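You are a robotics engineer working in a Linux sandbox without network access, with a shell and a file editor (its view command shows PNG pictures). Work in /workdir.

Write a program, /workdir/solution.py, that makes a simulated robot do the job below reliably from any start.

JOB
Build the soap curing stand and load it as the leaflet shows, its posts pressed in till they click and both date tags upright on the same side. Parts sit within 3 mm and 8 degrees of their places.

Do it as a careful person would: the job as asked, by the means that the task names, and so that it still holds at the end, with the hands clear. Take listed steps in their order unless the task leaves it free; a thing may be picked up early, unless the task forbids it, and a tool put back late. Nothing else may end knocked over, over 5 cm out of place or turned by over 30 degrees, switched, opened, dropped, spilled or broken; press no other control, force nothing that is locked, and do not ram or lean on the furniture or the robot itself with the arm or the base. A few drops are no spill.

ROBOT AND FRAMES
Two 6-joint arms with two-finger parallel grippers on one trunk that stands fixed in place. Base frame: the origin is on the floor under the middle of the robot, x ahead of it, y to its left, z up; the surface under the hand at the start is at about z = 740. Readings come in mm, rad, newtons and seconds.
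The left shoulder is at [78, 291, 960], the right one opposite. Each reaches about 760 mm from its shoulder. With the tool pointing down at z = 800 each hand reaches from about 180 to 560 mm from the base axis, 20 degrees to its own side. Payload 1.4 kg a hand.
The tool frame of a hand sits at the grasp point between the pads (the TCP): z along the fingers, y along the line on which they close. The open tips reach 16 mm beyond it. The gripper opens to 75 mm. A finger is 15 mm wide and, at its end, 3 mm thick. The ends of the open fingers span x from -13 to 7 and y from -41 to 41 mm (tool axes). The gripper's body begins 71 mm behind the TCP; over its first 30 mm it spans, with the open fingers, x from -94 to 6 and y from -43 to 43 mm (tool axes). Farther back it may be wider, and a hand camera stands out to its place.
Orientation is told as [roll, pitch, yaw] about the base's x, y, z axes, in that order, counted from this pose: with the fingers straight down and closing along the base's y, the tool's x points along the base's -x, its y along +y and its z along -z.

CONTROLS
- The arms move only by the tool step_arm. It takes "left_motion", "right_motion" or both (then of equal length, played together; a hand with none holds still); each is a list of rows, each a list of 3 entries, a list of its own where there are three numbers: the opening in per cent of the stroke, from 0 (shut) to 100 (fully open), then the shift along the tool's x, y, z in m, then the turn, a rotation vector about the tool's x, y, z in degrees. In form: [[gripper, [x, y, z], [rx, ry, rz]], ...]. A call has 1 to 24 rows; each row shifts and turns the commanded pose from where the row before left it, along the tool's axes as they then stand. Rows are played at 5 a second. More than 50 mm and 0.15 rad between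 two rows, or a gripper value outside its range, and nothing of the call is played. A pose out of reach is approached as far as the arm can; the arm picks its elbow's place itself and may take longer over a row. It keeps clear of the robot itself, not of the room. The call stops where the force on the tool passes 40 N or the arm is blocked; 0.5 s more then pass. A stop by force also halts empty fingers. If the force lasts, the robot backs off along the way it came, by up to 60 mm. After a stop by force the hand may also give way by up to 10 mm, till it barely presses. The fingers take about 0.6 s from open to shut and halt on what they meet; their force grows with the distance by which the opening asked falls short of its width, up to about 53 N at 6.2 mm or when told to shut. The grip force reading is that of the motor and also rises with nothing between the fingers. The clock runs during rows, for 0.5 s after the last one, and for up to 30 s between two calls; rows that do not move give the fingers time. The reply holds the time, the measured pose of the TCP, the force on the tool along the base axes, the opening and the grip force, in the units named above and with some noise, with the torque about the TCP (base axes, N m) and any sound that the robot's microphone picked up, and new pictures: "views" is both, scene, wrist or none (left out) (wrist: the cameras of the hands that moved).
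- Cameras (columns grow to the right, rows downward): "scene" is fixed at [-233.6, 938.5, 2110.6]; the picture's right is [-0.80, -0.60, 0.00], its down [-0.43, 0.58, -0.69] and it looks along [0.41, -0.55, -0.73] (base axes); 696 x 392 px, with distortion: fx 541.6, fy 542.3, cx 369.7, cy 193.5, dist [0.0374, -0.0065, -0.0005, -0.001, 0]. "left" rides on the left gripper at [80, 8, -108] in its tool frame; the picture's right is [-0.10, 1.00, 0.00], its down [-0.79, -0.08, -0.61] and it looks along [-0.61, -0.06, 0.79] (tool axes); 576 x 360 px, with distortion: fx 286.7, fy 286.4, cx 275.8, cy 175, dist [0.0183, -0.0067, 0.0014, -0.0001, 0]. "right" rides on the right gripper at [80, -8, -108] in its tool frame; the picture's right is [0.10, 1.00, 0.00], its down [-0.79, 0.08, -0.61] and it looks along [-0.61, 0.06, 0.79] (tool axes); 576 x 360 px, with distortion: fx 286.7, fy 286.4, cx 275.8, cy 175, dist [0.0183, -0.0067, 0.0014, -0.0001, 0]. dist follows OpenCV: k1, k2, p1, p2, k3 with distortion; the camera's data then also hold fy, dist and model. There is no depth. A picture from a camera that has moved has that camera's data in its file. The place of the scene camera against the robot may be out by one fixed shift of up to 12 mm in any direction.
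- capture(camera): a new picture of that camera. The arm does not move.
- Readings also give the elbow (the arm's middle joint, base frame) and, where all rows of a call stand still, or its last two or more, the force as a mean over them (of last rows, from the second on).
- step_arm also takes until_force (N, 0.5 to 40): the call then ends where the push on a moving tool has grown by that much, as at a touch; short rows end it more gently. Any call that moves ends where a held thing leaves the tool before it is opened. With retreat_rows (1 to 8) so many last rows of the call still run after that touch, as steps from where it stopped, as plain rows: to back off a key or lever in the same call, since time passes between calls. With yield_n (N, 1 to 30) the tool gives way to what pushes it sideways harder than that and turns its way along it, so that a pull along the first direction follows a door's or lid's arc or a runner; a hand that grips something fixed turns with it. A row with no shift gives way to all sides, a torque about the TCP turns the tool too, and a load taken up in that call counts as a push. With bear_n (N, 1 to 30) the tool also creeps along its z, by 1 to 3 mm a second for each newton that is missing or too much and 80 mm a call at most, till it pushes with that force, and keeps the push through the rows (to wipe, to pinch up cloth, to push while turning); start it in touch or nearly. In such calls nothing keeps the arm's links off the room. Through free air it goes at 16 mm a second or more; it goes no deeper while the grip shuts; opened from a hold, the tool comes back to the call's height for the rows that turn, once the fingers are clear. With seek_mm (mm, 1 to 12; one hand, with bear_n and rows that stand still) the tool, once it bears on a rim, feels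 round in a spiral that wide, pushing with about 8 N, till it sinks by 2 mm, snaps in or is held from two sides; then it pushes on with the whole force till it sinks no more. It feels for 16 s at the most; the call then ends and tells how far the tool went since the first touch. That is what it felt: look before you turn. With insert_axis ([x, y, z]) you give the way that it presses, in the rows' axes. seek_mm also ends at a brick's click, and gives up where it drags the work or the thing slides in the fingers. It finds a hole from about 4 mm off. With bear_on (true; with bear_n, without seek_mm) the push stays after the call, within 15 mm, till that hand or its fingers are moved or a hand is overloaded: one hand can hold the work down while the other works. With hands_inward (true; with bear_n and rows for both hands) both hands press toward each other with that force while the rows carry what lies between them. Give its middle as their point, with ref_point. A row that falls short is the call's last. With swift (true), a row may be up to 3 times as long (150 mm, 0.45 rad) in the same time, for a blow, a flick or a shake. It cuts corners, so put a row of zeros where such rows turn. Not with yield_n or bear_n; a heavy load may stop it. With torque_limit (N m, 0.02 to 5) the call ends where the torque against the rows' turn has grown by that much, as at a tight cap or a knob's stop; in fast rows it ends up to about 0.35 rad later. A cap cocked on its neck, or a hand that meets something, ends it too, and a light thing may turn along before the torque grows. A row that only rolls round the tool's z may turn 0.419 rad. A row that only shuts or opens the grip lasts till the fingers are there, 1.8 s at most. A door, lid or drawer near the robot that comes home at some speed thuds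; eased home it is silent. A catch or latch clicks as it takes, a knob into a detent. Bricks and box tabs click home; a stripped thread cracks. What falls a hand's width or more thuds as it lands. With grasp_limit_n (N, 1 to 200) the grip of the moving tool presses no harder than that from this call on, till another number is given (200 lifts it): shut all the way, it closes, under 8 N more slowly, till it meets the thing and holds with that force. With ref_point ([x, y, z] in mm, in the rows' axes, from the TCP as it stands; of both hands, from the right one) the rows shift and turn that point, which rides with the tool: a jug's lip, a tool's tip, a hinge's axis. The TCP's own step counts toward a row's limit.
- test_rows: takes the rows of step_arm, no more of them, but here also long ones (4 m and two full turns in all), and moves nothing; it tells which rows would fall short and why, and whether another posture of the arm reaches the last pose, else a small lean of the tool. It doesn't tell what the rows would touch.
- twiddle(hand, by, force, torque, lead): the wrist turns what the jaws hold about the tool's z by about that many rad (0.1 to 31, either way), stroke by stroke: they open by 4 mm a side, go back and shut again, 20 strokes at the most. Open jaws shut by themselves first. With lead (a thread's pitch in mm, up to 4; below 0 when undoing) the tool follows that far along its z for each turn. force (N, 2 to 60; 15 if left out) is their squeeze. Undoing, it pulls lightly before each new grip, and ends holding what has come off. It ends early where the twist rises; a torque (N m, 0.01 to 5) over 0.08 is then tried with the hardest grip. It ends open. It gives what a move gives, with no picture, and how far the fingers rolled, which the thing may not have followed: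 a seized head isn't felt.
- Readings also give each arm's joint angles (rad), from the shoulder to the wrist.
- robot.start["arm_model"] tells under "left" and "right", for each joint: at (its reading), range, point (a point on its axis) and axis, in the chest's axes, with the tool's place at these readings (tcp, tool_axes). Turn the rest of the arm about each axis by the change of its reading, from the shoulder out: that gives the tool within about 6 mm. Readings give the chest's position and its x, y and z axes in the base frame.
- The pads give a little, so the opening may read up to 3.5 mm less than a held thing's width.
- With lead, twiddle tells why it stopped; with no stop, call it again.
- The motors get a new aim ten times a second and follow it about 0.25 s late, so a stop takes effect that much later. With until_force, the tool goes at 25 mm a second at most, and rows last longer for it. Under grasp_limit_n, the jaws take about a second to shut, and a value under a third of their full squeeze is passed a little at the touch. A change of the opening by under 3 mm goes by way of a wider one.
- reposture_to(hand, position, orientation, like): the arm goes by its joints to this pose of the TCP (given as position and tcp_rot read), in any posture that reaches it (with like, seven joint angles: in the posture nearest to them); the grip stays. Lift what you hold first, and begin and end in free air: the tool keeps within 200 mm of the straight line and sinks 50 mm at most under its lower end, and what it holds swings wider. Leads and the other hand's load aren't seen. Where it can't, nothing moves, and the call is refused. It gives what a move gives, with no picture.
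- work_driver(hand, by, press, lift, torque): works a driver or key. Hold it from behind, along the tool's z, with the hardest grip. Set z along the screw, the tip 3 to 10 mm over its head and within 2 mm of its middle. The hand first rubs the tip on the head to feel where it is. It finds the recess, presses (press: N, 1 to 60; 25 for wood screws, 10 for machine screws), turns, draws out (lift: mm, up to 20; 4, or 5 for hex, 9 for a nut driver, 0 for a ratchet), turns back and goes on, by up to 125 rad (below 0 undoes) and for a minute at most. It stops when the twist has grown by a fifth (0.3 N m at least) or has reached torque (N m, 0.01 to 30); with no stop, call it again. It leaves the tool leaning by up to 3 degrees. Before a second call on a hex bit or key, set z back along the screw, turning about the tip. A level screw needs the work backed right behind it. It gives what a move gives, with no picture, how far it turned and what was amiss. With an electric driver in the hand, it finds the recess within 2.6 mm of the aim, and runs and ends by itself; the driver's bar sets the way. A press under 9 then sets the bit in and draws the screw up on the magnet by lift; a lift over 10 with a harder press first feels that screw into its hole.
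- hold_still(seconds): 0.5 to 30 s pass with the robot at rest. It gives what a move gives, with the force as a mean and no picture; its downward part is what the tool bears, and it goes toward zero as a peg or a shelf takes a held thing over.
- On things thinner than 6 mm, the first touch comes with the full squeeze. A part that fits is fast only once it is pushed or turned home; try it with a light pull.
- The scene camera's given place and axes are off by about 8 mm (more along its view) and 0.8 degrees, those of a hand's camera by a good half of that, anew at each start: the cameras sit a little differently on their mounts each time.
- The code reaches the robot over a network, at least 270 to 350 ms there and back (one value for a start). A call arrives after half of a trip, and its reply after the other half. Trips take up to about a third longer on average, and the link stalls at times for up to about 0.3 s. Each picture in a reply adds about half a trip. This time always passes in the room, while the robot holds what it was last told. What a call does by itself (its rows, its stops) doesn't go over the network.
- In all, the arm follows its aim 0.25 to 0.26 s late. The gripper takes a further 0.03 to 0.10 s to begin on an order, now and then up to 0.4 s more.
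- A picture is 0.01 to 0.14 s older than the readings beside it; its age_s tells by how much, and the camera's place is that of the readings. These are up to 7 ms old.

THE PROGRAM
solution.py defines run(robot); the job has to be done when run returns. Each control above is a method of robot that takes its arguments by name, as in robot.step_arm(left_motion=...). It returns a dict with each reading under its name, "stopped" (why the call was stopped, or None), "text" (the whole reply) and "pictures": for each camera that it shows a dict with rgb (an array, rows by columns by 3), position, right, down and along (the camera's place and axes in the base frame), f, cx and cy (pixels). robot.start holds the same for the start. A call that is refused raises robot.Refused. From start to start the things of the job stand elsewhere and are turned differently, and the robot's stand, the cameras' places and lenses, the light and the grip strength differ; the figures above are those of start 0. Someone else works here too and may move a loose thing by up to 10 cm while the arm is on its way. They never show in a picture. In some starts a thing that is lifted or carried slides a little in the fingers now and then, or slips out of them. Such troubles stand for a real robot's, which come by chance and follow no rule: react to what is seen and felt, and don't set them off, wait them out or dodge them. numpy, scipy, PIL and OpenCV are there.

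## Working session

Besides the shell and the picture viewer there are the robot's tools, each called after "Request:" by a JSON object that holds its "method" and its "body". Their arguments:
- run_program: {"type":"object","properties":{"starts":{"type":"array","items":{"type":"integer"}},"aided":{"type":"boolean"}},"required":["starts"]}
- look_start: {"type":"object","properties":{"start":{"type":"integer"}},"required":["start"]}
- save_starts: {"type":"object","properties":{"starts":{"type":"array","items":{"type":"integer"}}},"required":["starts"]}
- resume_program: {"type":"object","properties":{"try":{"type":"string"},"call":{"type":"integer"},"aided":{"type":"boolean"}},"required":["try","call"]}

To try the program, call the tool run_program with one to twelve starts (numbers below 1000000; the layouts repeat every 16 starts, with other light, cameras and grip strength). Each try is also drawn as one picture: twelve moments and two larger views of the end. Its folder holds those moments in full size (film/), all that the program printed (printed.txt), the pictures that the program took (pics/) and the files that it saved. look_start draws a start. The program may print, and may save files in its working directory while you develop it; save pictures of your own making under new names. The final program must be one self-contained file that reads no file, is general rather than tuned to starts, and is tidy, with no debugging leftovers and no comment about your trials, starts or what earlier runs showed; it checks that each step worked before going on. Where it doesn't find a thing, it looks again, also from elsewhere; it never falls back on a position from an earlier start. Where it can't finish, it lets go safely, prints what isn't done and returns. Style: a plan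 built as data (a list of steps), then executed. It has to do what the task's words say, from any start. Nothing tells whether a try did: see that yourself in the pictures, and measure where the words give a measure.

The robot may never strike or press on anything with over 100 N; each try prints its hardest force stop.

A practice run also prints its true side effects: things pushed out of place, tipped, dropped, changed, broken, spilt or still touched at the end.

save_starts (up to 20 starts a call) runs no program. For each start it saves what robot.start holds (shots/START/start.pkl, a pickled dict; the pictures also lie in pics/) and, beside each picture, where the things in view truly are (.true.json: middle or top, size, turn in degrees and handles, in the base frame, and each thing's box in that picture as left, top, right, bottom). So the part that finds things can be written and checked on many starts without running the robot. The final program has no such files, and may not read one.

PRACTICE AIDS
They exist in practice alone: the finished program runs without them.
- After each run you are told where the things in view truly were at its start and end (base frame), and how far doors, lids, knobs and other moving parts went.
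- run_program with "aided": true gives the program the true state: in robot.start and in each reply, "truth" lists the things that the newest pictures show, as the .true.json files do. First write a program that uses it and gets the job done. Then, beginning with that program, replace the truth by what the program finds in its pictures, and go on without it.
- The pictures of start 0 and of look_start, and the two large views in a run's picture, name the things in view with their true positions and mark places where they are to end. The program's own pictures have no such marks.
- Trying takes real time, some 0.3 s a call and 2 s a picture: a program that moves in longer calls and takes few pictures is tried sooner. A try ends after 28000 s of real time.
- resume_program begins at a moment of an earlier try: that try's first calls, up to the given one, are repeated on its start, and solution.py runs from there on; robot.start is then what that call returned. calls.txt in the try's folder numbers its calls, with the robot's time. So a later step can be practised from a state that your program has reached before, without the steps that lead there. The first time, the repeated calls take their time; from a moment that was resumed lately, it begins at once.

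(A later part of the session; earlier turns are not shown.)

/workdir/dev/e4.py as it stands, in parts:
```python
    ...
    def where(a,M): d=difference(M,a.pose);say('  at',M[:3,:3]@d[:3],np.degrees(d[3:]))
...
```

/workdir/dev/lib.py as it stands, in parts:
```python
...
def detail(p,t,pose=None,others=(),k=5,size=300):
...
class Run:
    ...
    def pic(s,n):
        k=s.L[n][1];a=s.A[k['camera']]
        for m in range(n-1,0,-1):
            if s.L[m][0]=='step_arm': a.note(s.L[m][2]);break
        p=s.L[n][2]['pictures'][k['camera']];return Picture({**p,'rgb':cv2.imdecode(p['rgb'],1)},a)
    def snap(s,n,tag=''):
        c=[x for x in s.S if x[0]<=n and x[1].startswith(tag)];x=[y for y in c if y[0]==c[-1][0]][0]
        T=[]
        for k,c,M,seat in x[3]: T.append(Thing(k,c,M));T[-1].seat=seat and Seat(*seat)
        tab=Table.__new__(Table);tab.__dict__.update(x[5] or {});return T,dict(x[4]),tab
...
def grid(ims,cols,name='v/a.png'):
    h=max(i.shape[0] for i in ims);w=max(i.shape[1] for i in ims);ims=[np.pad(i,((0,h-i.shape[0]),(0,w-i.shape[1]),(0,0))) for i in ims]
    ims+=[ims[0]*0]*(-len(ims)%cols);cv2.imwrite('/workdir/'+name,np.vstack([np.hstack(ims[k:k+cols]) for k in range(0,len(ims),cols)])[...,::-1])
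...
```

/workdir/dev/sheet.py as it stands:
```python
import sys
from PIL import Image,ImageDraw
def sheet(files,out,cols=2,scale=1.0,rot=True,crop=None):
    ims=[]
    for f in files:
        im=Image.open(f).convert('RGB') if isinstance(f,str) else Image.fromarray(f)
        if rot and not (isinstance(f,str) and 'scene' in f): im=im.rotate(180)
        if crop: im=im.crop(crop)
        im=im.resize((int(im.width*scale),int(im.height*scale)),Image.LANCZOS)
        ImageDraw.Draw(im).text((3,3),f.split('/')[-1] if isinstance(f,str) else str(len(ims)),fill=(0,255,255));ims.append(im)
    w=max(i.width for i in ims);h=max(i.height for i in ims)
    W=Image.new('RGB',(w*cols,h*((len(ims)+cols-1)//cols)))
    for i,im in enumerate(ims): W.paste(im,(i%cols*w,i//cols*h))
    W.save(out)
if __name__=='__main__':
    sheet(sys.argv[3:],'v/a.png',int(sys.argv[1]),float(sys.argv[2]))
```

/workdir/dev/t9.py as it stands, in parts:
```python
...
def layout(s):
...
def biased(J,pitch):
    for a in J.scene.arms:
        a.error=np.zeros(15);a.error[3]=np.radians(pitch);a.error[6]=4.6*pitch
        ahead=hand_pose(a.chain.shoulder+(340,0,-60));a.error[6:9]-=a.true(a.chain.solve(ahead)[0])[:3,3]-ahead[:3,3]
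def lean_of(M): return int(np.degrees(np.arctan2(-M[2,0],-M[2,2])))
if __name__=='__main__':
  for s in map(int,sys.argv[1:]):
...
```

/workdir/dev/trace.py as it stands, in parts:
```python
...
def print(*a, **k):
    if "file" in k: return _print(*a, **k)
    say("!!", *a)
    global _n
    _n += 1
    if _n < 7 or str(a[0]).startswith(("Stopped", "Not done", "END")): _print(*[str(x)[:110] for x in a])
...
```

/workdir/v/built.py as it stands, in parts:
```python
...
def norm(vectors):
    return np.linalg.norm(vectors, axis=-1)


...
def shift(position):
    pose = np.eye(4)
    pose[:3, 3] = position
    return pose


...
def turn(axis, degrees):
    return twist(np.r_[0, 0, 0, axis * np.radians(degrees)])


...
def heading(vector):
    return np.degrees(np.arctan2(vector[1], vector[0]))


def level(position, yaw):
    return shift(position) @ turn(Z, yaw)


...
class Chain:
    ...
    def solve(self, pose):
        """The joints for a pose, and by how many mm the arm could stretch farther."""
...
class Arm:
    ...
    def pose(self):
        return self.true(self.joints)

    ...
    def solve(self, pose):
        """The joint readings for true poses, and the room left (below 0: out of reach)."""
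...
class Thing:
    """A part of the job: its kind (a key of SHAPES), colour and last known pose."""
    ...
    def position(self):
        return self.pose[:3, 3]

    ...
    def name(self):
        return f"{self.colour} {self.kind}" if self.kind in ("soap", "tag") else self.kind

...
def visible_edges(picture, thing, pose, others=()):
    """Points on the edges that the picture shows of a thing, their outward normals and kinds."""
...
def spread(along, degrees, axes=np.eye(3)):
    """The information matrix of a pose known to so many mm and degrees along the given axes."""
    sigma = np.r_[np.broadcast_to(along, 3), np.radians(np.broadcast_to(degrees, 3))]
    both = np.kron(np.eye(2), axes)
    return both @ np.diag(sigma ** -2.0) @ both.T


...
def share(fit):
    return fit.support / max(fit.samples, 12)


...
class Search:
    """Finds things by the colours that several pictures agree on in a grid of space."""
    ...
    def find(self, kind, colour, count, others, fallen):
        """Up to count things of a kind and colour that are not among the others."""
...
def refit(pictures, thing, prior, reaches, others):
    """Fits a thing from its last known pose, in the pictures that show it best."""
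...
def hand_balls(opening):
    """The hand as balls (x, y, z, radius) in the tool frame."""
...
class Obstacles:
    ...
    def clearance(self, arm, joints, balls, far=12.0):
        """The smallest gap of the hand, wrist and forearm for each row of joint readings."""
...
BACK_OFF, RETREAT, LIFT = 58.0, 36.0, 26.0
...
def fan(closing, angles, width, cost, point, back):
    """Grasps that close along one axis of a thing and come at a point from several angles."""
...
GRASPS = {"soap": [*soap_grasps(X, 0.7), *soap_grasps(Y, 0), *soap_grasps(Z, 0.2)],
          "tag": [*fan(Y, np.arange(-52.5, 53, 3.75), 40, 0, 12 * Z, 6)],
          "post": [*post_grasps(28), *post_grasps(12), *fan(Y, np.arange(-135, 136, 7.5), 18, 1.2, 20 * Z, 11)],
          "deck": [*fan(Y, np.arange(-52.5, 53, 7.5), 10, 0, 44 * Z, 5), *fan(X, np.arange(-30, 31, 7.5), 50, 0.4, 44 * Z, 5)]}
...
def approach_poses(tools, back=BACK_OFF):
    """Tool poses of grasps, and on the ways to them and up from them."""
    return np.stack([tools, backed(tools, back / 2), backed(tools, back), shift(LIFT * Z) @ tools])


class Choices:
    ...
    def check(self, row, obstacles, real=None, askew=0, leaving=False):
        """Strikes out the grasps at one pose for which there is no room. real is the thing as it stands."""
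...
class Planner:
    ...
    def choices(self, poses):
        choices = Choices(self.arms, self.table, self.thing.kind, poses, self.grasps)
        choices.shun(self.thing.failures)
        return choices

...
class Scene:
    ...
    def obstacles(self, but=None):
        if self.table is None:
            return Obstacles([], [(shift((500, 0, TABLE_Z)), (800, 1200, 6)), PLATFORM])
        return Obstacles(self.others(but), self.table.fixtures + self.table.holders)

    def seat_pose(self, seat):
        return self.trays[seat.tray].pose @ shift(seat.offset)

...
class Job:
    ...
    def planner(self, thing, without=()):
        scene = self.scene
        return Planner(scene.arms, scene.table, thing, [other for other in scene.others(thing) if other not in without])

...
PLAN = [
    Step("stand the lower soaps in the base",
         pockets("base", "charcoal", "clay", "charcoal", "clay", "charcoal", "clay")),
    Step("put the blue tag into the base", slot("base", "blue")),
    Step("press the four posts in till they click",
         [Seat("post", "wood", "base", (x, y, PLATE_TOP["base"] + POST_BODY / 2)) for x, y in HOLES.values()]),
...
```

Request:
{"method": "run_program", "body": {"starts": [7,6,0,11], "aided": true}}

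```text
start 7: the program ran to its end; ended at 371 s after 228 calls; force stops 0; side effects: cr bar2 is still touched; cr bar5 is still touched; picture: runs/016_start7/film.png
truly, at the start (base frame, mm): curing stand base middle [486.0, -122.0, 761.0], turned -90.0 degrees; upper deck middle [346.0, -122.0, 775.0], turned -90.0 degrees; fresh charcoal soap middle [519.0, -590.0, 765.0], turned 53.0 degrees; fresh clay soap middle [419.0, 292.0, 771.0], turned 170.0 degrees; fresh charcoal soap middle [386.0, -357.0, 771.0], turned -90.0 degrees; fresh clay soap middle [345.0, 399.0, 765.0], turned -153.0 degrees; fresh charcoal soap middle [500.0, 220.0, 771.0], turned -72.0 degrees; fresh clay soap middle [488.0, -340.0, 771.0], turned -67.0 degrees; fresh rose soap middle [497.0, 289.0, 771.0], turned 70.0 degrees; fresh honey soap middle [564.0, -410.0, 769.0], turned 67.0 degrees; fresh rose soap middle [624.0, 253.0, 765.0], turned -62.0 degrees; fresh honey soap middle [473.0, -469.0, 771.0], turned -59.0 degrees; fresh rose soap middle [565.0, 146.0, 765.0], turned 3.0 degrees; fresh honey soap middle [318.0, -544.0, 771.0], turned 94.0 degrees; blue date tag middle [298.0, -472.0, 766.0], turned -90.0 degrees; orange date tag middle [298.0, -382.0, 766.0], turned -90.0 degrees
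truly, at the end (base frame, mm): curing stand base middle [486.0, -122.0, 761.0], turned -90.0 degrees; upper deck middle [346.0, -122.0, 775.0], turned -90.0 degrees; fresh clay soap middle [419.0, 292.0, 771.0], turned 170.0 degrees; fresh charcoal soap middle [487.0, -76.0, 787.0], turned -90.0 degrees; fresh clay soap middle [345.0, 399.0, 765.0], turned -153.0 degrees; fresh charcoal soap middle [500.0, 220.0, 771.0], turned -72.0 degrees; fresh clay soap middle [487.0, -168.0, 787.0], turned -90.0 degrees; fresh rose soap middle [497.0, 289.0, 771.0], turned 70.0 degrees; fresh honey soap middle [565.0, -410.0, 769.0], turned 67.0 degrees; fresh rose soap middle [624.0, 253.0, 765.0], turned -62.0 degrees; fresh honey soap middle [473.0, -469.0, 771.0], turned -59.0 degrees; fresh rose soap middle [565.0, 146.0, 765.0], turned 3.0 degrees; blue date tag middle [449.0, -122.0, 784.0], turned -90.0 degrees; orange date tag middle [298.0, -382.0, 766.0], turned -90.0 degrees; corner post middle [298.0, 263.0, 802.0], turned -90.0 degrees; corner post middle [298.0, 211.0, 802.0], turned -90.0 degrees
END calls 228 cpu 20 troubles 0 seated 2

start 6: the program ran to its end; ended at 390 s after 224 calls; force stops 0; side effects: cr bar0 is still touched; picture: runs/016_start6/film.png
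truly, at the start (base frame, mm): curing stand base middle [486.0, -172.0, 761.0], turned -90.0 degrees; upper deck middle [346.0, -172.0, 775.0], turned -90.0 degrees; fresh charcoal soap middle [594.0, -469.0, 765.0], turned 80.0 degrees; fresh clay soap middle [445.0, 171.0, 771.0], turned 121.0 degrees; fresh charcoal soap middle [332.0, -446.0, 771.0], turned 175.0 degrees; fresh clay soap middle [247.0, 66.0, 765.0], turned 180.0 degrees; fresh charcoal soap middle [420.0, 245.0, 771.0], turned -76.0 degrees; fresh clay soap middle [378.0, -379.0, 771.0], turned -80.0 degrees; fresh rose soap middle [585.0, 99.0, 751.0], turned 107.0 degrees; fresh honey soap middle [566.0, -546.0, 769.0], turned 127.0 degrees; fresh rose soap middle [641.0, 149.0, 765.0], turned 165.0 degrees; fresh honey soap middle [500.0, -628.0, 769.0], turned -148.0 degrees; fresh rose soap middle [358.0, 52.0, 771.0], turned 81.0 degrees; fresh honey soap middle [403.0, -457.0, 771.0], turned -97.0 degrees; blue date tag middle [298.0, -522.0, 766.0], turned -90.0 degrees; orange date tag middle [298.0, -432.0, 766.0], turned -90.0 degrees
truly, at the end (base frame, mm): curing stand base middle [487.0, -173.0, 761.0], turned -90.0 degrees; upper deck middle [346.0, -172.0, 775.0], turned -90.0 degrees; fresh charcoal soap middle [488.0, -135.0, 790.0], turned 89.0 degrees; fresh clay soap middle [445.0, 171.0, 771.0], turned 121.0 degrees; fresh charcoal soap middle [332.0, -446.0, 771.0], turned 175.0 degrees; fresh clay soap middle [247.0, 66.0, 765.0], turned 180.0 degrees; fresh charcoal soap middle [420.0, 245.0, 771.0], turned -76.0 degrees; fresh clay soap middle [488.0, -217.0, 791.0], turned -90.0 degrees; fresh rose soap middle [585.0, 99.0, 751.0], turned 107.0 degrees; fresh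 honey soap middle [567.0, -546.0, 769.0], turned 127.0 degrees; fresh rose soap middle [641.0, 149.0, 765.0], turned 165.0 degrees; fresh rose soap middle [358.0, 52.0, 771.0], turned 81.0 degrees; fresh honey soap middle [403.0, -457.0, 771.0], turned -97.0 degrees; blue date tag middle [451.0, -173.0, 784.0], turned -90.0 degrees; orange date tag middle [298.0, -432.0, 766.0], turned -90.0 degrees; corner post middle [298.0, 213.0, 802.0], turned -90.0 degrees
END calls 224 cpu 20 troubles 0 seated 2

start 0: the program ran to its end; ended at 381 s after 224 calls; force stops 0; side effects: none; picture: runs/016_start0/film.png
truly, at the start (base frame, mm): curing stand base middle [536.0, -72.0, 761.0], turned -90.0 degrees; upper deck middle [396.0, -72.0, 775.0], turned -90.0 degrees; fresh charcoal soap middle [398.0, -339.0, 771.0], turned 89.0 degrees; fresh clay soap middle [553.0, 154.0, 771.0], turned 106.0 degrees; fresh charcoal soap middle [725.0, -335.0, 765.0], turned 139.0 degrees; fresh clay soap middle [368.0, 386.0, 768.0], turned -18.0 degrees; fresh charcoal soap middle [692.0, 231.0, 765.0], turned 63.0 degrees; fresh clay soap middle [387.0, -520.0, 765.0], turned -85.0 degrees; fresh rose soap middle [430.0, 229.0, 771.0], turned 135.0 degrees; fresh honey soap middle [517.0, -306.0, 771.0], turned 156.0 degrees; fresh rose soap middle [544.0, 402.0, 765.0], turned 72.0 degrees; fresh honey soap middle [521.0, -475.0, 771.0], turned 178.0 degrees; fresh rose soap middle [504.0, 246.0, 771.0], turned 168.0 degrees; fresh honey soap middle [418.0, -279.0, 771.0], turned -98.0 degrees; blue date tag middle [348.0, -422.0, 766.0], turned -90.0 degrees; orange date tag middle [348.0, -332.0, 766.0], turned -90.0 degrees
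truly, at the end (base frame, mm): curing stand base middle [536.0, -72.0, 761.0], turned -90.0 degrees; upper deck middle [396.0, -72.0, 775.0], turned -90.0 degrees; fresh charcoal soap middle [537.0, -26.0, 787.0], turned 90.0 degrees; fresh clay soap middle [553.0, 154.0, 771.0], turned 106.0 degrees; fresh charcoal soap middle [725.0, -335.0, 765.0], turned 139.0 degrees; fresh clay soap middle [368.0, 386.0, 768.0], turned -18.0 degrees; fresh charcoal soap middle [692.0, 231.0, 765.0], turned 63.0 degrees; fresh clay soap middle [537.0, -118.0, 787.0], turned -90.0 degrees; fresh rose soap middle [430.0, 229.0, 771.0], turned 135.0 degrees; fresh honey soap middle [517.0, -306.0, 771.0], turned 156.0 degrees; fresh rose soap middle [544.0, 402.0, 765.0], turned 72.0 degrees; fresh honey soap middle [521.0, -475.0, 771.0], turned 178.0 degrees; fresh rose soap middle [504.0, 246.0, 771.0], turned 168.0 degrees; fresh honey soap middle [418.0, -279.0, 771.0], turned -98.0 degrees; blue date tag middle [501.0, -73.0, 784.0], turned -90.0 degrees; orange date tag middle [348.0, -332.0, 766.0], turned -90.0 degrees
END calls 224 cpu 19 troubles 0 seated 2

start 11: the program ran to its end; ended at 387 s after 223 calls; force stops 0; side effects: cr bar4 is still touched; cr bar5 is still touched; picture: runs/016_start11/film.png
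truly, at the start (base frame, mm): curing stand base middle [486.0, -22.0, 761.0], turned -90.0 degrees; upper deck middle [346.0, -22.0, 775.0], turned -90.0 degrees; fresh charcoal soap middle [278.0, -474.0, 769.0], turned 146.0 degrees; fresh clay soap middle [485.0, 207.0, 771.0], turned 133.0 degrees; fresh charcoal soap middle [533.0, -264.0, 771.0], turned 112.0 degrees; fresh clay soap middle [371.0, 333.0, 771.0], turned 104.0 degrees; fresh charcoal soap middle [421.0, 424.0, 765.0], turned -92.0 degrees; fresh clay soap middle [354.0, -443.0, 771.0], turned 28.0 degrees; fresh rose soap middle [514.0, 348.0, 771.0], turned -43.0 degrees; fresh honey soap middle [617.0, -463.0, 765.0], turned 30.0 degrees; fresh rose soap middle [526.0, 427.0, 769.0], turned 127.0 degrees; fresh honey soap middle [372.0, -332.0, 771.0], turned 170.0 degrees; fresh rose soap middle [314.0, 486.0, 765.0], turned 134.0 degrees; fresh honey soap middle [457.0, -361.0, 771.0], turned -40.0 degrees; blue date tag middle [298.0, -372.0, 766.0], turned -90.0 degrees; orange date tag middle [298.0, -282.0, 766.0], turned -90.0 degrees
truly, at the end (base frame, mm): curing stand base middle [487.0, -22.0, 761.0], turned -90.0 degrees; upper deck middle [346.0, -22.0, 775.0], turned -90.0 degrees; fresh clay soap middle [485.0, 207.0, 771.0], turned 133.0 degrees; fresh charcoal soap middle [533.0, -264.0, 771.0], turned 112.0 degrees; fresh clay soap middle [371.0, 333.0, 771.0], turned 104.0 degrees; fresh charcoal soap middle [488.0, 25.0, 789.0], turned -90.0 degrees; fresh clay soap middle [488.0, -69.0, 789.0], turned 90.0 degrees; fresh rose soap middle [514.0, 348.0, 771.0], turned -43.0 degrees; fresh honey soap middle [617.0, -463.0, 765.0], turned 30.0 degrees; fresh rose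 soap middle [526.0, 427.0, 769.0], turned 127.0 degrees; fresh honey soap middle [372.0, -332.0, 771.0], turned 170.0 degrees; fresh rose soap middle [314.0, 486.0, 765.0], turned 134.0 degrees; fresh honey soap middle [457.0, -361.0, 771.0], turned -40.0 degrees; blue date tag middle [449.0, -22.0, 784.0], turned -90.0 degrees; orange date tag middle [298.0, -282.0, 766.0], turned -90.0 degrees; corner post middle [298.0, 363.0, 802.0], turned -90.0 degrees
END calls 223 cpu 19 troubles 0 seated 2
```

```bash
cd /workdir; for s in 7 6 0 11; do echo == $s; grep -E "^TEST" runs/016_start$s/log.txt | python -c "
import sys,re
for l in sys.stdin:
    p=l.split(' ',3);L=eval(l[l.index('['):]);print(p[1],p[2] if p[1]!='before' else '',[ (int(c[1]),t) for n,c,t in L if 'ate' not in n and 'deck' not in n],end=' | ')
print()"; done
```

```text
== 7
before  [(-85, 1), (-158, 0)] | a 40.7 [(-76, 57), (-159, 1)] | a 40.7 [(-76, 53), (-168, 56)] | a 44.9 [(-76, 53), (-168, 57)] | a 41.6 [(-76, 56), (-168, 57)] | a 40.8 [(-76, 53), (-168, 57)] | a 41.2 [(-76, 54), (-168, 52)] | a 41.5 [(-76, 58), (-168, 57)] | b 40.5 [(-76, 60), (-168, 60)] | b 40.3 [(-76, 60), (-168, 59)] | b 40.6 [(-76, 58), (-168, 57)] | b 40.3 [(-76, 59), (-168, 58)] | b 40.4 [(-76, 55), (-168, 53)] | b 40.5 [(-76, 59), (-168, 58)] | b 40.5 [(-76, 59), (-168, 57)] | c 41.2 [(-76, 56), (-168, 56)] | c 40.4 [(-76, 55), (-168, 55)] | c 40.9 [(-76, 53), (-168, 52)] | c 40.8 [(-76, 54), (-168, 53)] | c 40.9 [(-76, 54), (-168, 53)] | c 41.3 [(-76, 53), (-168, 53)] | c 40.8 [(-76, 56), (-168, 56)] | d 41.1 [(-76, 56), (-168, 56)] | d 40.7 [(-76, 59), (-168, 57)] | d 40.9 [(-76, 55), (-168, 56)] | d 41.1 [(-76, 57), (-168, 56)] | d 40.5 [(-76, 57), (-168, 57)] | d 40.7 [(-76, 58), (-168, 57)] | d 41.0 [(-76, 56), (-168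, 56)] | f 44.3 [(-76, 55), (-168, 55)] | f 44.2 [(-76, 54), (-168, 55)] | f 44.2 [(-76, 55), (-168, 54)] | f 44.1 [(-76, 55), (-168, 54)] | f 44.5 [(-76, 55), (-168, 54)] | f 44.4 [(-76, 57), (-168, 55)] | f 44.3 [(-76, 57), (-168, 56)] | e 44.3 [(-76, 56), (-168, 54)] | e 44.2 [(-76, 53), (-168, 52)] | e 43.9 [(-76, 56), (-168, 55)] | e 44.1 [(-76, 55), (-168, 55)] | e 44.2 [(-76, 55), (-168, 55)] | e 44.0 [(-76, 55), (-168, 54)] | e 43.6 [(-76, 53), (-168, 53)] | 
== 6
before  [(-135, 1), (-210, 2)] | b 40.6 [(-136, 1), (-218, 49)] | b 39.9 [(-135, 3), (-218, 47)] | b 40.2 [(-135, 3), (-218, 48)] | b 40.1 [(-135, 4), (-218, 47)] | b 40.3 [(-135, 4), (-218, 48)] | b 39.8 [(-135, 4), (-218, 47)] | b 40.5 [(-135, 4), (-218, 45)] | d 41.1 [(-135, 4), (-216, 24)] | d 41.2 [(-135, 2), (-218, 50)] | d 41.1 [(-135, 2), (-216, 26)] | d 41.0 [(-135, 2), (-218, 48)] | d 41.1 [(-136, 2), (-218, 49)] | d 41.6 [(-135, 2), (-217, 27)] | d 41.1 [(-135, 3), (-218, 51)] | f 44.2 [(-134, 6), (-219, 44)] | f 44.2 [(-134, 7), (-219, 45)] | f 44.2 [(-133, 9), (-219, 44)] | f 44.2 [(-133, 10), (-219, 43)] | f 44.1 [(-133, 9), (-219, 42)] | f 44.3 [(-133, 10), (-220, 47)] | f 44.4 [(-133, 10), (-220, 47)] | a 40.6 [(-126, 51), (-218, 51)] | a 41.5 [(-126, 52), (-218, 51)] | a 40.4 [(-126, 50), (-218, 50)] | a 44.8 [(-126, 50), (-216, 25)] | a 40.9 [(-126, 50), (-219, 48)] | a 40.5 [(-126, 52), (-219, 49)] | a 41.4 [(-126, 51), (-216, 23)] | c 41.0 [(-126, 52), (-219, 48)] | c 41.4 [(-126, 51), (-217, 26)] | c 42.2 [(-130, 22), (-219, 45)] | c 41.5 [(-127, 52), (-215, 21)] | c 42.3 [(-126, 48), (-217, 25)] | c 45.6 [(-127, 47), (-219, 46)] | c 41.3 [(-127, 52), (-219, 49)] | e 44.0 [(-126, 49), (-215, 22)] | e 43.8 [(-131, 19), (-217, 25)] | e 43.6 [(-126, 46), (-219, 44)] | e 44.2 [(-126, 47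), (-219, 46)] | e 44.5 [(-126, 50), (-219, 43)] | e 43.5 [(-126, 46), (-217, 25)] | e 44.1 [(-135, 6), (-217, 27)] | 
== 0
before  [(-36, 0), (-109, 0)] | c 40.8 [(-35, 1), (-109, 3)] | c 40.9 [(-36, 0), (-118, 57)] | c 41.1 [(-36, 1), (-118, 57)] | c 40.4 [(-36, 0), (-118, 57)] | c 40.8 [(-36, 1), (-118, 57)] | c 41.7 [(-36, 1), (-118, 55)] | c 40.7 [(-26, 57), (-118, 57)] | a 40.7 [(-26, 53), (-118, 55)] | a 40.7 [(-26, 57), (-118, 54)] | a 40.4 [(-26, 57), (-118, 57)] | a 41.4 [(-26, 55), (-118, 53)] | a 40.5 [(-26, 54), (-118, 57)] | a 43.6 [(-26, 57), (-118, 54)] | a 41.2 [(-26, 54), (-118, 56)] | d 40.4 [(-26, 57), (-118, 57)] | d 41.4 [(-26, 58), (-118, 60)] | d 40.8 [(-26, 59), (-118, 59)] | d 41.2 [(-26, 59), (-118, 59)] | d 40.7 [(-26, 58), (-118, 58)] | d 41.3 [(-26, 58), (-118, 60)] | d 41.1 [(-26, 57), (-118, 58)] | b 40.7 [(-26, 60), (-118, 58)] | b 40.3 [(-26, 59), (-118, 60)] | b 40.7 [(-26, 59), (-118, 59)] | b 40.9 [(-26, 58), (-118, 59)] | b 40.9 [(-26, 58), (-118, 58)] | b 40.8 [(-26, 58), (-118, 63)] | b 40.7 [(-26, 57), (-118, 60)] | f 44.3 [(-26, 57), (-118, 56)] | f 44.1 [(-26, 57), (-118, 58)] | f 44.2 [(-26, 57), (-118, 58)] | f 44.3 [(-26, 60), (-118, 58)] | f 44.6 [(-26, 59), (-118, 58)] | f 44.2 [(-26, 58), (-118, 58)] | f 44.1 [(-26, 58), (-118, 58)] | e 43.7 [(-26, 57), (-118, 59)] | e 44.0 [(-26, 57), (-118, 57)] | e 43.8 [(-26, 57), (-118, 57)] | e 44.3 [(-26, 58), (-118, 58)] | e 43.9 [(-26, 58), (-118, 58)] | e 44.0 [(-26, 56), (-118, 55)] | e 44.5 [(-26, 56), (-118, 57)] | 
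== 11
before  [(15, 1), (-60, 1)] | d 41.5 [(24, 52), (-60, 9)] | d 41.0 [(24, 50), (-69, 48)] | d 41.4 [(24, 51), (-68, 47)] | d 41.4 [(24, 51), (-68, 50)] | d 40.9 [(24, 49), (-69, 46)] | d 41.3 [(24, 49), (-69, 45)] | d 41.0 [(24, 51), (-68, 51)] | f 44.2 [(24, 47), (-68, 47)] | f 44.1 [(24, 46), (-68, 45)] | f 44.1 [(17, 8), (-60, 7)] | f 44.2 [(17, 9), (-61, 8)] | f 44.2 [(24, 47), (-61, 9)] | f 44.4 [(17, 9), (-68, 43)] | f 44.2 [(17, 8), (-65, 23)] | b 40.7 [(24, 49), (-68, 50)] | b 40.9 [(24, 47), (-68, 48)] | b 40.3 [(24, 52), (-68, 49)] | b 40.5 [(24, 51), (-68, 49)] | b 40.6 [(24, 50), (-68, 50)] | b 40.3 [(24, 50), (-68, 50)] | b 40.4 [(24, 52), (-68, 50)] | a 40.6 [(24, 53), (-68, 52)] | a 40.7 [(24, 49), (-68, 47)] | a 41.0 [(24, 50), (-67, 28)] | a 41.2 [(21, 22), (-68, 49)] | a 40.3 [(24, 53), (-68, 53)] | a 42.2 [(24, 47), (-68, 50)] | a 40.7 [(24, 48), (-68, 48)] | c 40.9 [(24, 51), (-68, 50)] | c 40.9 [(24, 49), (-67, 28)] | c 41.7 [(24, 51), (-68, 49)] | c 41.7 [(24, 52), (-68, 50)] | c 40.8 [(24, 47), (-68, 49)] | c 40.1 [(24, 52), (-68, 47)] | c 40.9 [(24, 51), (-68, 49)] | e 43.6 [(24, 49), (-69, 44)] | e 44.0 [(24, 47), (-69, 44)] | e 43.6 [(24, 49), (-68, 46)] | e 44.6 [(24, 45), (-68, 48)] | e 44.0 [(24, 46), (-68, 47)] | e 44.2 [(24, 46), (-69, 46)] | e 43.7 [(25, 44), (-69, 42)] | 
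```

```bash
cd /workdir/dev; cat > g2.py <<'E'
from t9 import *
import lib
G=[g for y in (-12,-6,0,6,12) for g in fan(X,np.arange(-45,46,5),3,0,13*Z+y*Y,9)]
lib.GRASPS['tag']=G
lib.release_for=lambda w:w+18
for s in (1,3,4,9,12,2,0):
  for P in (-5,0):
    J=layout(s);sc=J.scene;biased(J,P);out=[]
    for step in PLAN:
        for seat in step.seats:
            t=[t for t in sc.things if not t.seat and (t.kind,t.colour)==seat[:2]][0]
            if t.kind=='tag':
              pl=J.planner(t);out.append(t.colour)
              for tilt,d in ((0,12),(5,12),(9,7),(13,5)):
                g=sc.seat_pose(seat);sg=-np.sign(g[0,0]);goal=g@shift(-8*Z)@turn(Y,sg*tilt)@shift((20-d)*Z);ch=pl.choices([goal])
                ch.check(0,pl.obstacles,leaving=True)
                best=(-99,)
                for k,a in enumerate(sc.arms):
                    ok=np.isfinite(ch.costs[0,k]);tools=(goal@ch.copies)[ok]
                    if len(tools):
                        j,room=a.solve(approach_poses(tools,RETREAT));gap=pl.obstacles.clearance(a,j.reshape(-1,6),hand_balls(21)).reshape(room.shape).min(0);room=room.min(0)
                        room=np.where(gap>2,room,-99);i=room.argmax();best=max(best,(int(room[i]),a.name[0],lean_of(tools[i]),int(heading(-tools[i][:3,0])),int(gap[i])))
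                out.append('%d:%s'%(tilt,'/'.join(map(str,best))))
            t.pose,t.seat=sc.seat_pose(seat),seat
    print(s,P,sc.trays['base'].position[:2],*out,sep='  ')
E
timeout 550 python g2.py
```

```text
1  -5  [586. -22.]  blue  0:-99/r/45/90/0  5:15/r/40/94/3  9:39/r/45/98/2  13:57/r/45/102/3  orange  0:-99  5:-99/r/45/94/0  9:8/r/40/97/2  13:33/r/45/102/2
1  0  [586. -22.]  blue  0:14/r/40/90/3  5:35/r/40/94/3  9:59/r/45/98/2  13:77/r/45/102/3  orange  0:-99/r/45/90/-1  5:-99/r/40/94/-2  9:26/r/40/97/2  13:51/r/45/102/2
3  -5  [552. -77.]  blue  0:-99  5:-99/r/45/93/0  9:10/r/40/96/3  13:33/r/45/101/2  orange  0:-99  5:-99  9:-99  13:-99/r/40/99/-2
3  0  [552. -77.]  blue  0:-99/r/45/89/0  5:13/r/40/93/3  9:30/r/40/96/3  13:53/r/45/101/2  orange  0:-99  5:-99  9:-99/r/40/96/-2  13:-99/r/40/99/-2
4  -5  [ 586. -122.]  blue  0:11/r/40/90/3  5:34/r/40/94/3  9:55/r/45/98/2  13:73/r/45/102/3  orange  0:-99  5:-99/r/40/94/-2  9:25/r/40/97/2  13:46/r/45/102/2
4  0  [ 586. -122.]  blue  0:31/r/40/90/3  5:54/r/40/94/3  9:75/r/45/98/2  13:93/r/45/102/3  orange  0:-99/r/40/90/-2  5:-99/r/0/-90/-3  9:43/r/40/97/2  13:65/r/45/102/2
9  -5  [586. -72.]  blue  0:6/r/40/90/3  5:27/r/40/94/3  9:50/r/45/98/2  13:68/r/45/102/3  orange  0:-99  5:-99/r/40/94/-2  9:19/r/40/97/2  13:42/r/45/102/2
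9  0  [586. -72.]  blue  0:26/r/40/90/3  5:47/r/40/94/3  9:70/r/45/98/2  13:88/r/45/102/3  orange  0:-99/r/40/90/-2  5:-99/r/-10/-89/-3  9:37/r/40/97/2  13:61/r/45/102/2
12  -5  [ 586. -172.]  blue  0:11/r/40/90/3  5:35/r/40/94/4  9:53/r/45/98/2  13:72/r/45/102/2  orange  0:-99  5:-99/r/-14/-88/-2  9:24/r/40/97/2  13:45/r/45/102/2
12  0  [ 586. -172.]  blue  0:32/r/40/90/3  5:55/r/40/94/4  9:73/r/45/98/2  13:90/r/35/98/7  orange  0:-99/r/40/90/-2  5:-99/r/4/-90/-3  9:43/r/40/97/2  13:63/r/45/102/2
2  -5  [ 536. -222.]  blue  0:51/r/29/90/5  5:77/r/25/92/4  9:91/r/14/92/3  13:103/r/5/91/6  orange  0:-99/r/-5/-90/-2  5:-99/r/19/-91/-1  9:43/r/35/96/2  13:67/r/29/97/2
2  0  [ 536. -222.]  blue  0:73/r/29/90/5  5:93/r/14/91/3  9:104/r/5/90/4  13:113/r/-4/88/3  orange  0:-99/r/14/-90/-3  5:-99/r/29/-92/-1  9:62/r/35/96/2  13:83/r/25/95/2
0  -5  [536. -72.]  blue  0:54/r/40/90/3  5:76/r/40/94/3  9:98/r/45/98/2  13:116/r/45/102/3  orange  0:-99/r/-14/-90/-3  5:-99/r/0/-90/-3  9:64/r/40/97/2  13:88/r/45/102/2
0  0  [536. -72.]  blue  0:74/r/40/90/3  5:95/r/40/94/3  9:118/r/45/98/2  13:127/r/40/100/9  orange  0:-99/r/-5/-90/-2  5:-99/r/4/-90/-3  9:82/r/40/97/2  13:106/r/45/102/2
```

```bash
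cd /workdir/dev; cat t16.py; timeout 100 python t16.py 014_start1 orange | head; grep -h "SURVEY" ../runs/01[456]_*/log.txt | sed -E "s/.*('blue tag.*)/\1/"; ls -d ../runs/01[456]_*
```

```text
from lib import *
R=Run(sys.argv[1]);c=np.array(list(map(float,sys.argv[3:6])))
for n in range(1,len(R.L)):
    if R.L[n][0]=='capture':
        for t in R.truth(n) or []:
            if sys.argv[2] in t['name'] and norm(np.array(t['centre'])-c)<22: print(n,{k:v for k,v in t.items() if k not in('name',)})
'blue tag', [395.0, -374.0, 767.0]), ('orange tag', [631.0, -263.0, 766.0])] lost []
'blue tag', [395.0, -525.0, 767.0]), ('orange tag', [396.0, -433.0, 766.0])] lost []
'blue tag', [345.0, -574.0, 767.0]), ('orange tag', [346.0, -483.0, 767.0])] lost []
'blue tag', [346.0, -574.0, 768.0]), ('orange tag', [346.0, -484.0, 767.0])] lost []
'blue tag', [348.0, -475.0, 766.0]), ('orange tag', [348.0, -384.0, 766.0])] lost []
'blue tag', [396.0, -423.0, 767.0]), ('orange tag', [396.0, -332.0, 766.0])] lost []
'blue tag', [348.0, -475.0, 765.0]), ('orange tag', [348.0, -384.0, 766.0])] lost []
'blue tag', [346.0, -423.0, 767.0]), ('orange tag', [346.0, -332.0, 767.0])] lost []
'blue tag', [296.0, -373.0, 768.0]), ('orange tag', [296.0, -283.0, 767.0])] lost []
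'blue tag', [296.0, -523.0, 767.0]), ('orange tag', [296.0, -433.0, 768.0])] lost []
'blue tag', [293.0, -474.0, 767.0]), ('orange tag', [294.0, -383.0, 768.0])] lost []
../runs/014_start1
../runs/014_start12
../runs/014_start15
../runs/014_start2
../runs/014_start5
../runs/014_start9
../runs/015_start5
../runs/016_start0
../runs/016_start11
../runs/016_start6
../runs/016_start7Traceback (most recent call last):
  File "/workdir/dev/t16.py", line 6, in <module>
    if sys.argv[2] in t['name'] and norm(np.array(t['centre'])-c)<22: print(n,{k:v for k,v in t.items() if k not in('name',)})
                                         ~~~~~~~~~~~~~~~~~~~~~^~
ValueError: operands could not be broadcast together with shapes (3,) (0,) 
```

```bash
cd /workdir/dev; cat > s1.py <<'E'
from lib import *
import lib
cv2.setNumThreads(1)
def resurvey(d):
    R=Run(d);x=[s for s in R.S if s[1]=='survey'][0];R.A['right'].error,R.A['left'].error=x[2]
    P=[R.pic(n) for n in range(1,x[0]+1) if R.L[n][0]=='capture'];T,_,tab=R.snap(x[0],'survey')
    return R,P,T,tab
if __name__=='__main__':
    R,P,T,tab=resurvey(sys.argv[1]);tab.holders=tab.holders[:1]
    S=Search(P,tab,tab.origin,700);others=[t for t in T if t.kind!='tag' or t.colour=='blue']
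    for fit,t in S.find('tag','orange',3,others,False): print(t.position,share(fit),fit.support,fit.samples,heading(t.pose[:3,0]))
    t=Thing('tag','orange',level((396,-283,766),0));f=refit(P,t,spread((12,12,3),(5,5,20)),(9,6,4,3,2),others);print(f.pose[:3,3],share(f),f.support,f.samples)
    bad=[t for t in T if t.name=='orange tag'][0]
    ims=[]
    for u,M in ((t,f.pose),(bad,bad.pose)):
        u.pose=M;best=sorted(P,key=lambda p:-len(visible_edges(p,u,M,others)[0])/norm(p.pose[:3,3]-M[:3,3]))[:5]
        ims+=[detail(p,u,M,others) for p in best]
    grid(ims,5)
E
timeout 300 python s1.py 014_start1
```

```text
[ 631.29 -263.53  765.97] 0.8461751814407945 23.692905080342246 28 20.86310814957713
[ 395.25 -283.11  766.67] 0.5947217003615074 221.23647253448075 372 179.96533438546822
[ 395.25 -283.14  766.65] 0.5801916812580029 215.83130542797707 372
```

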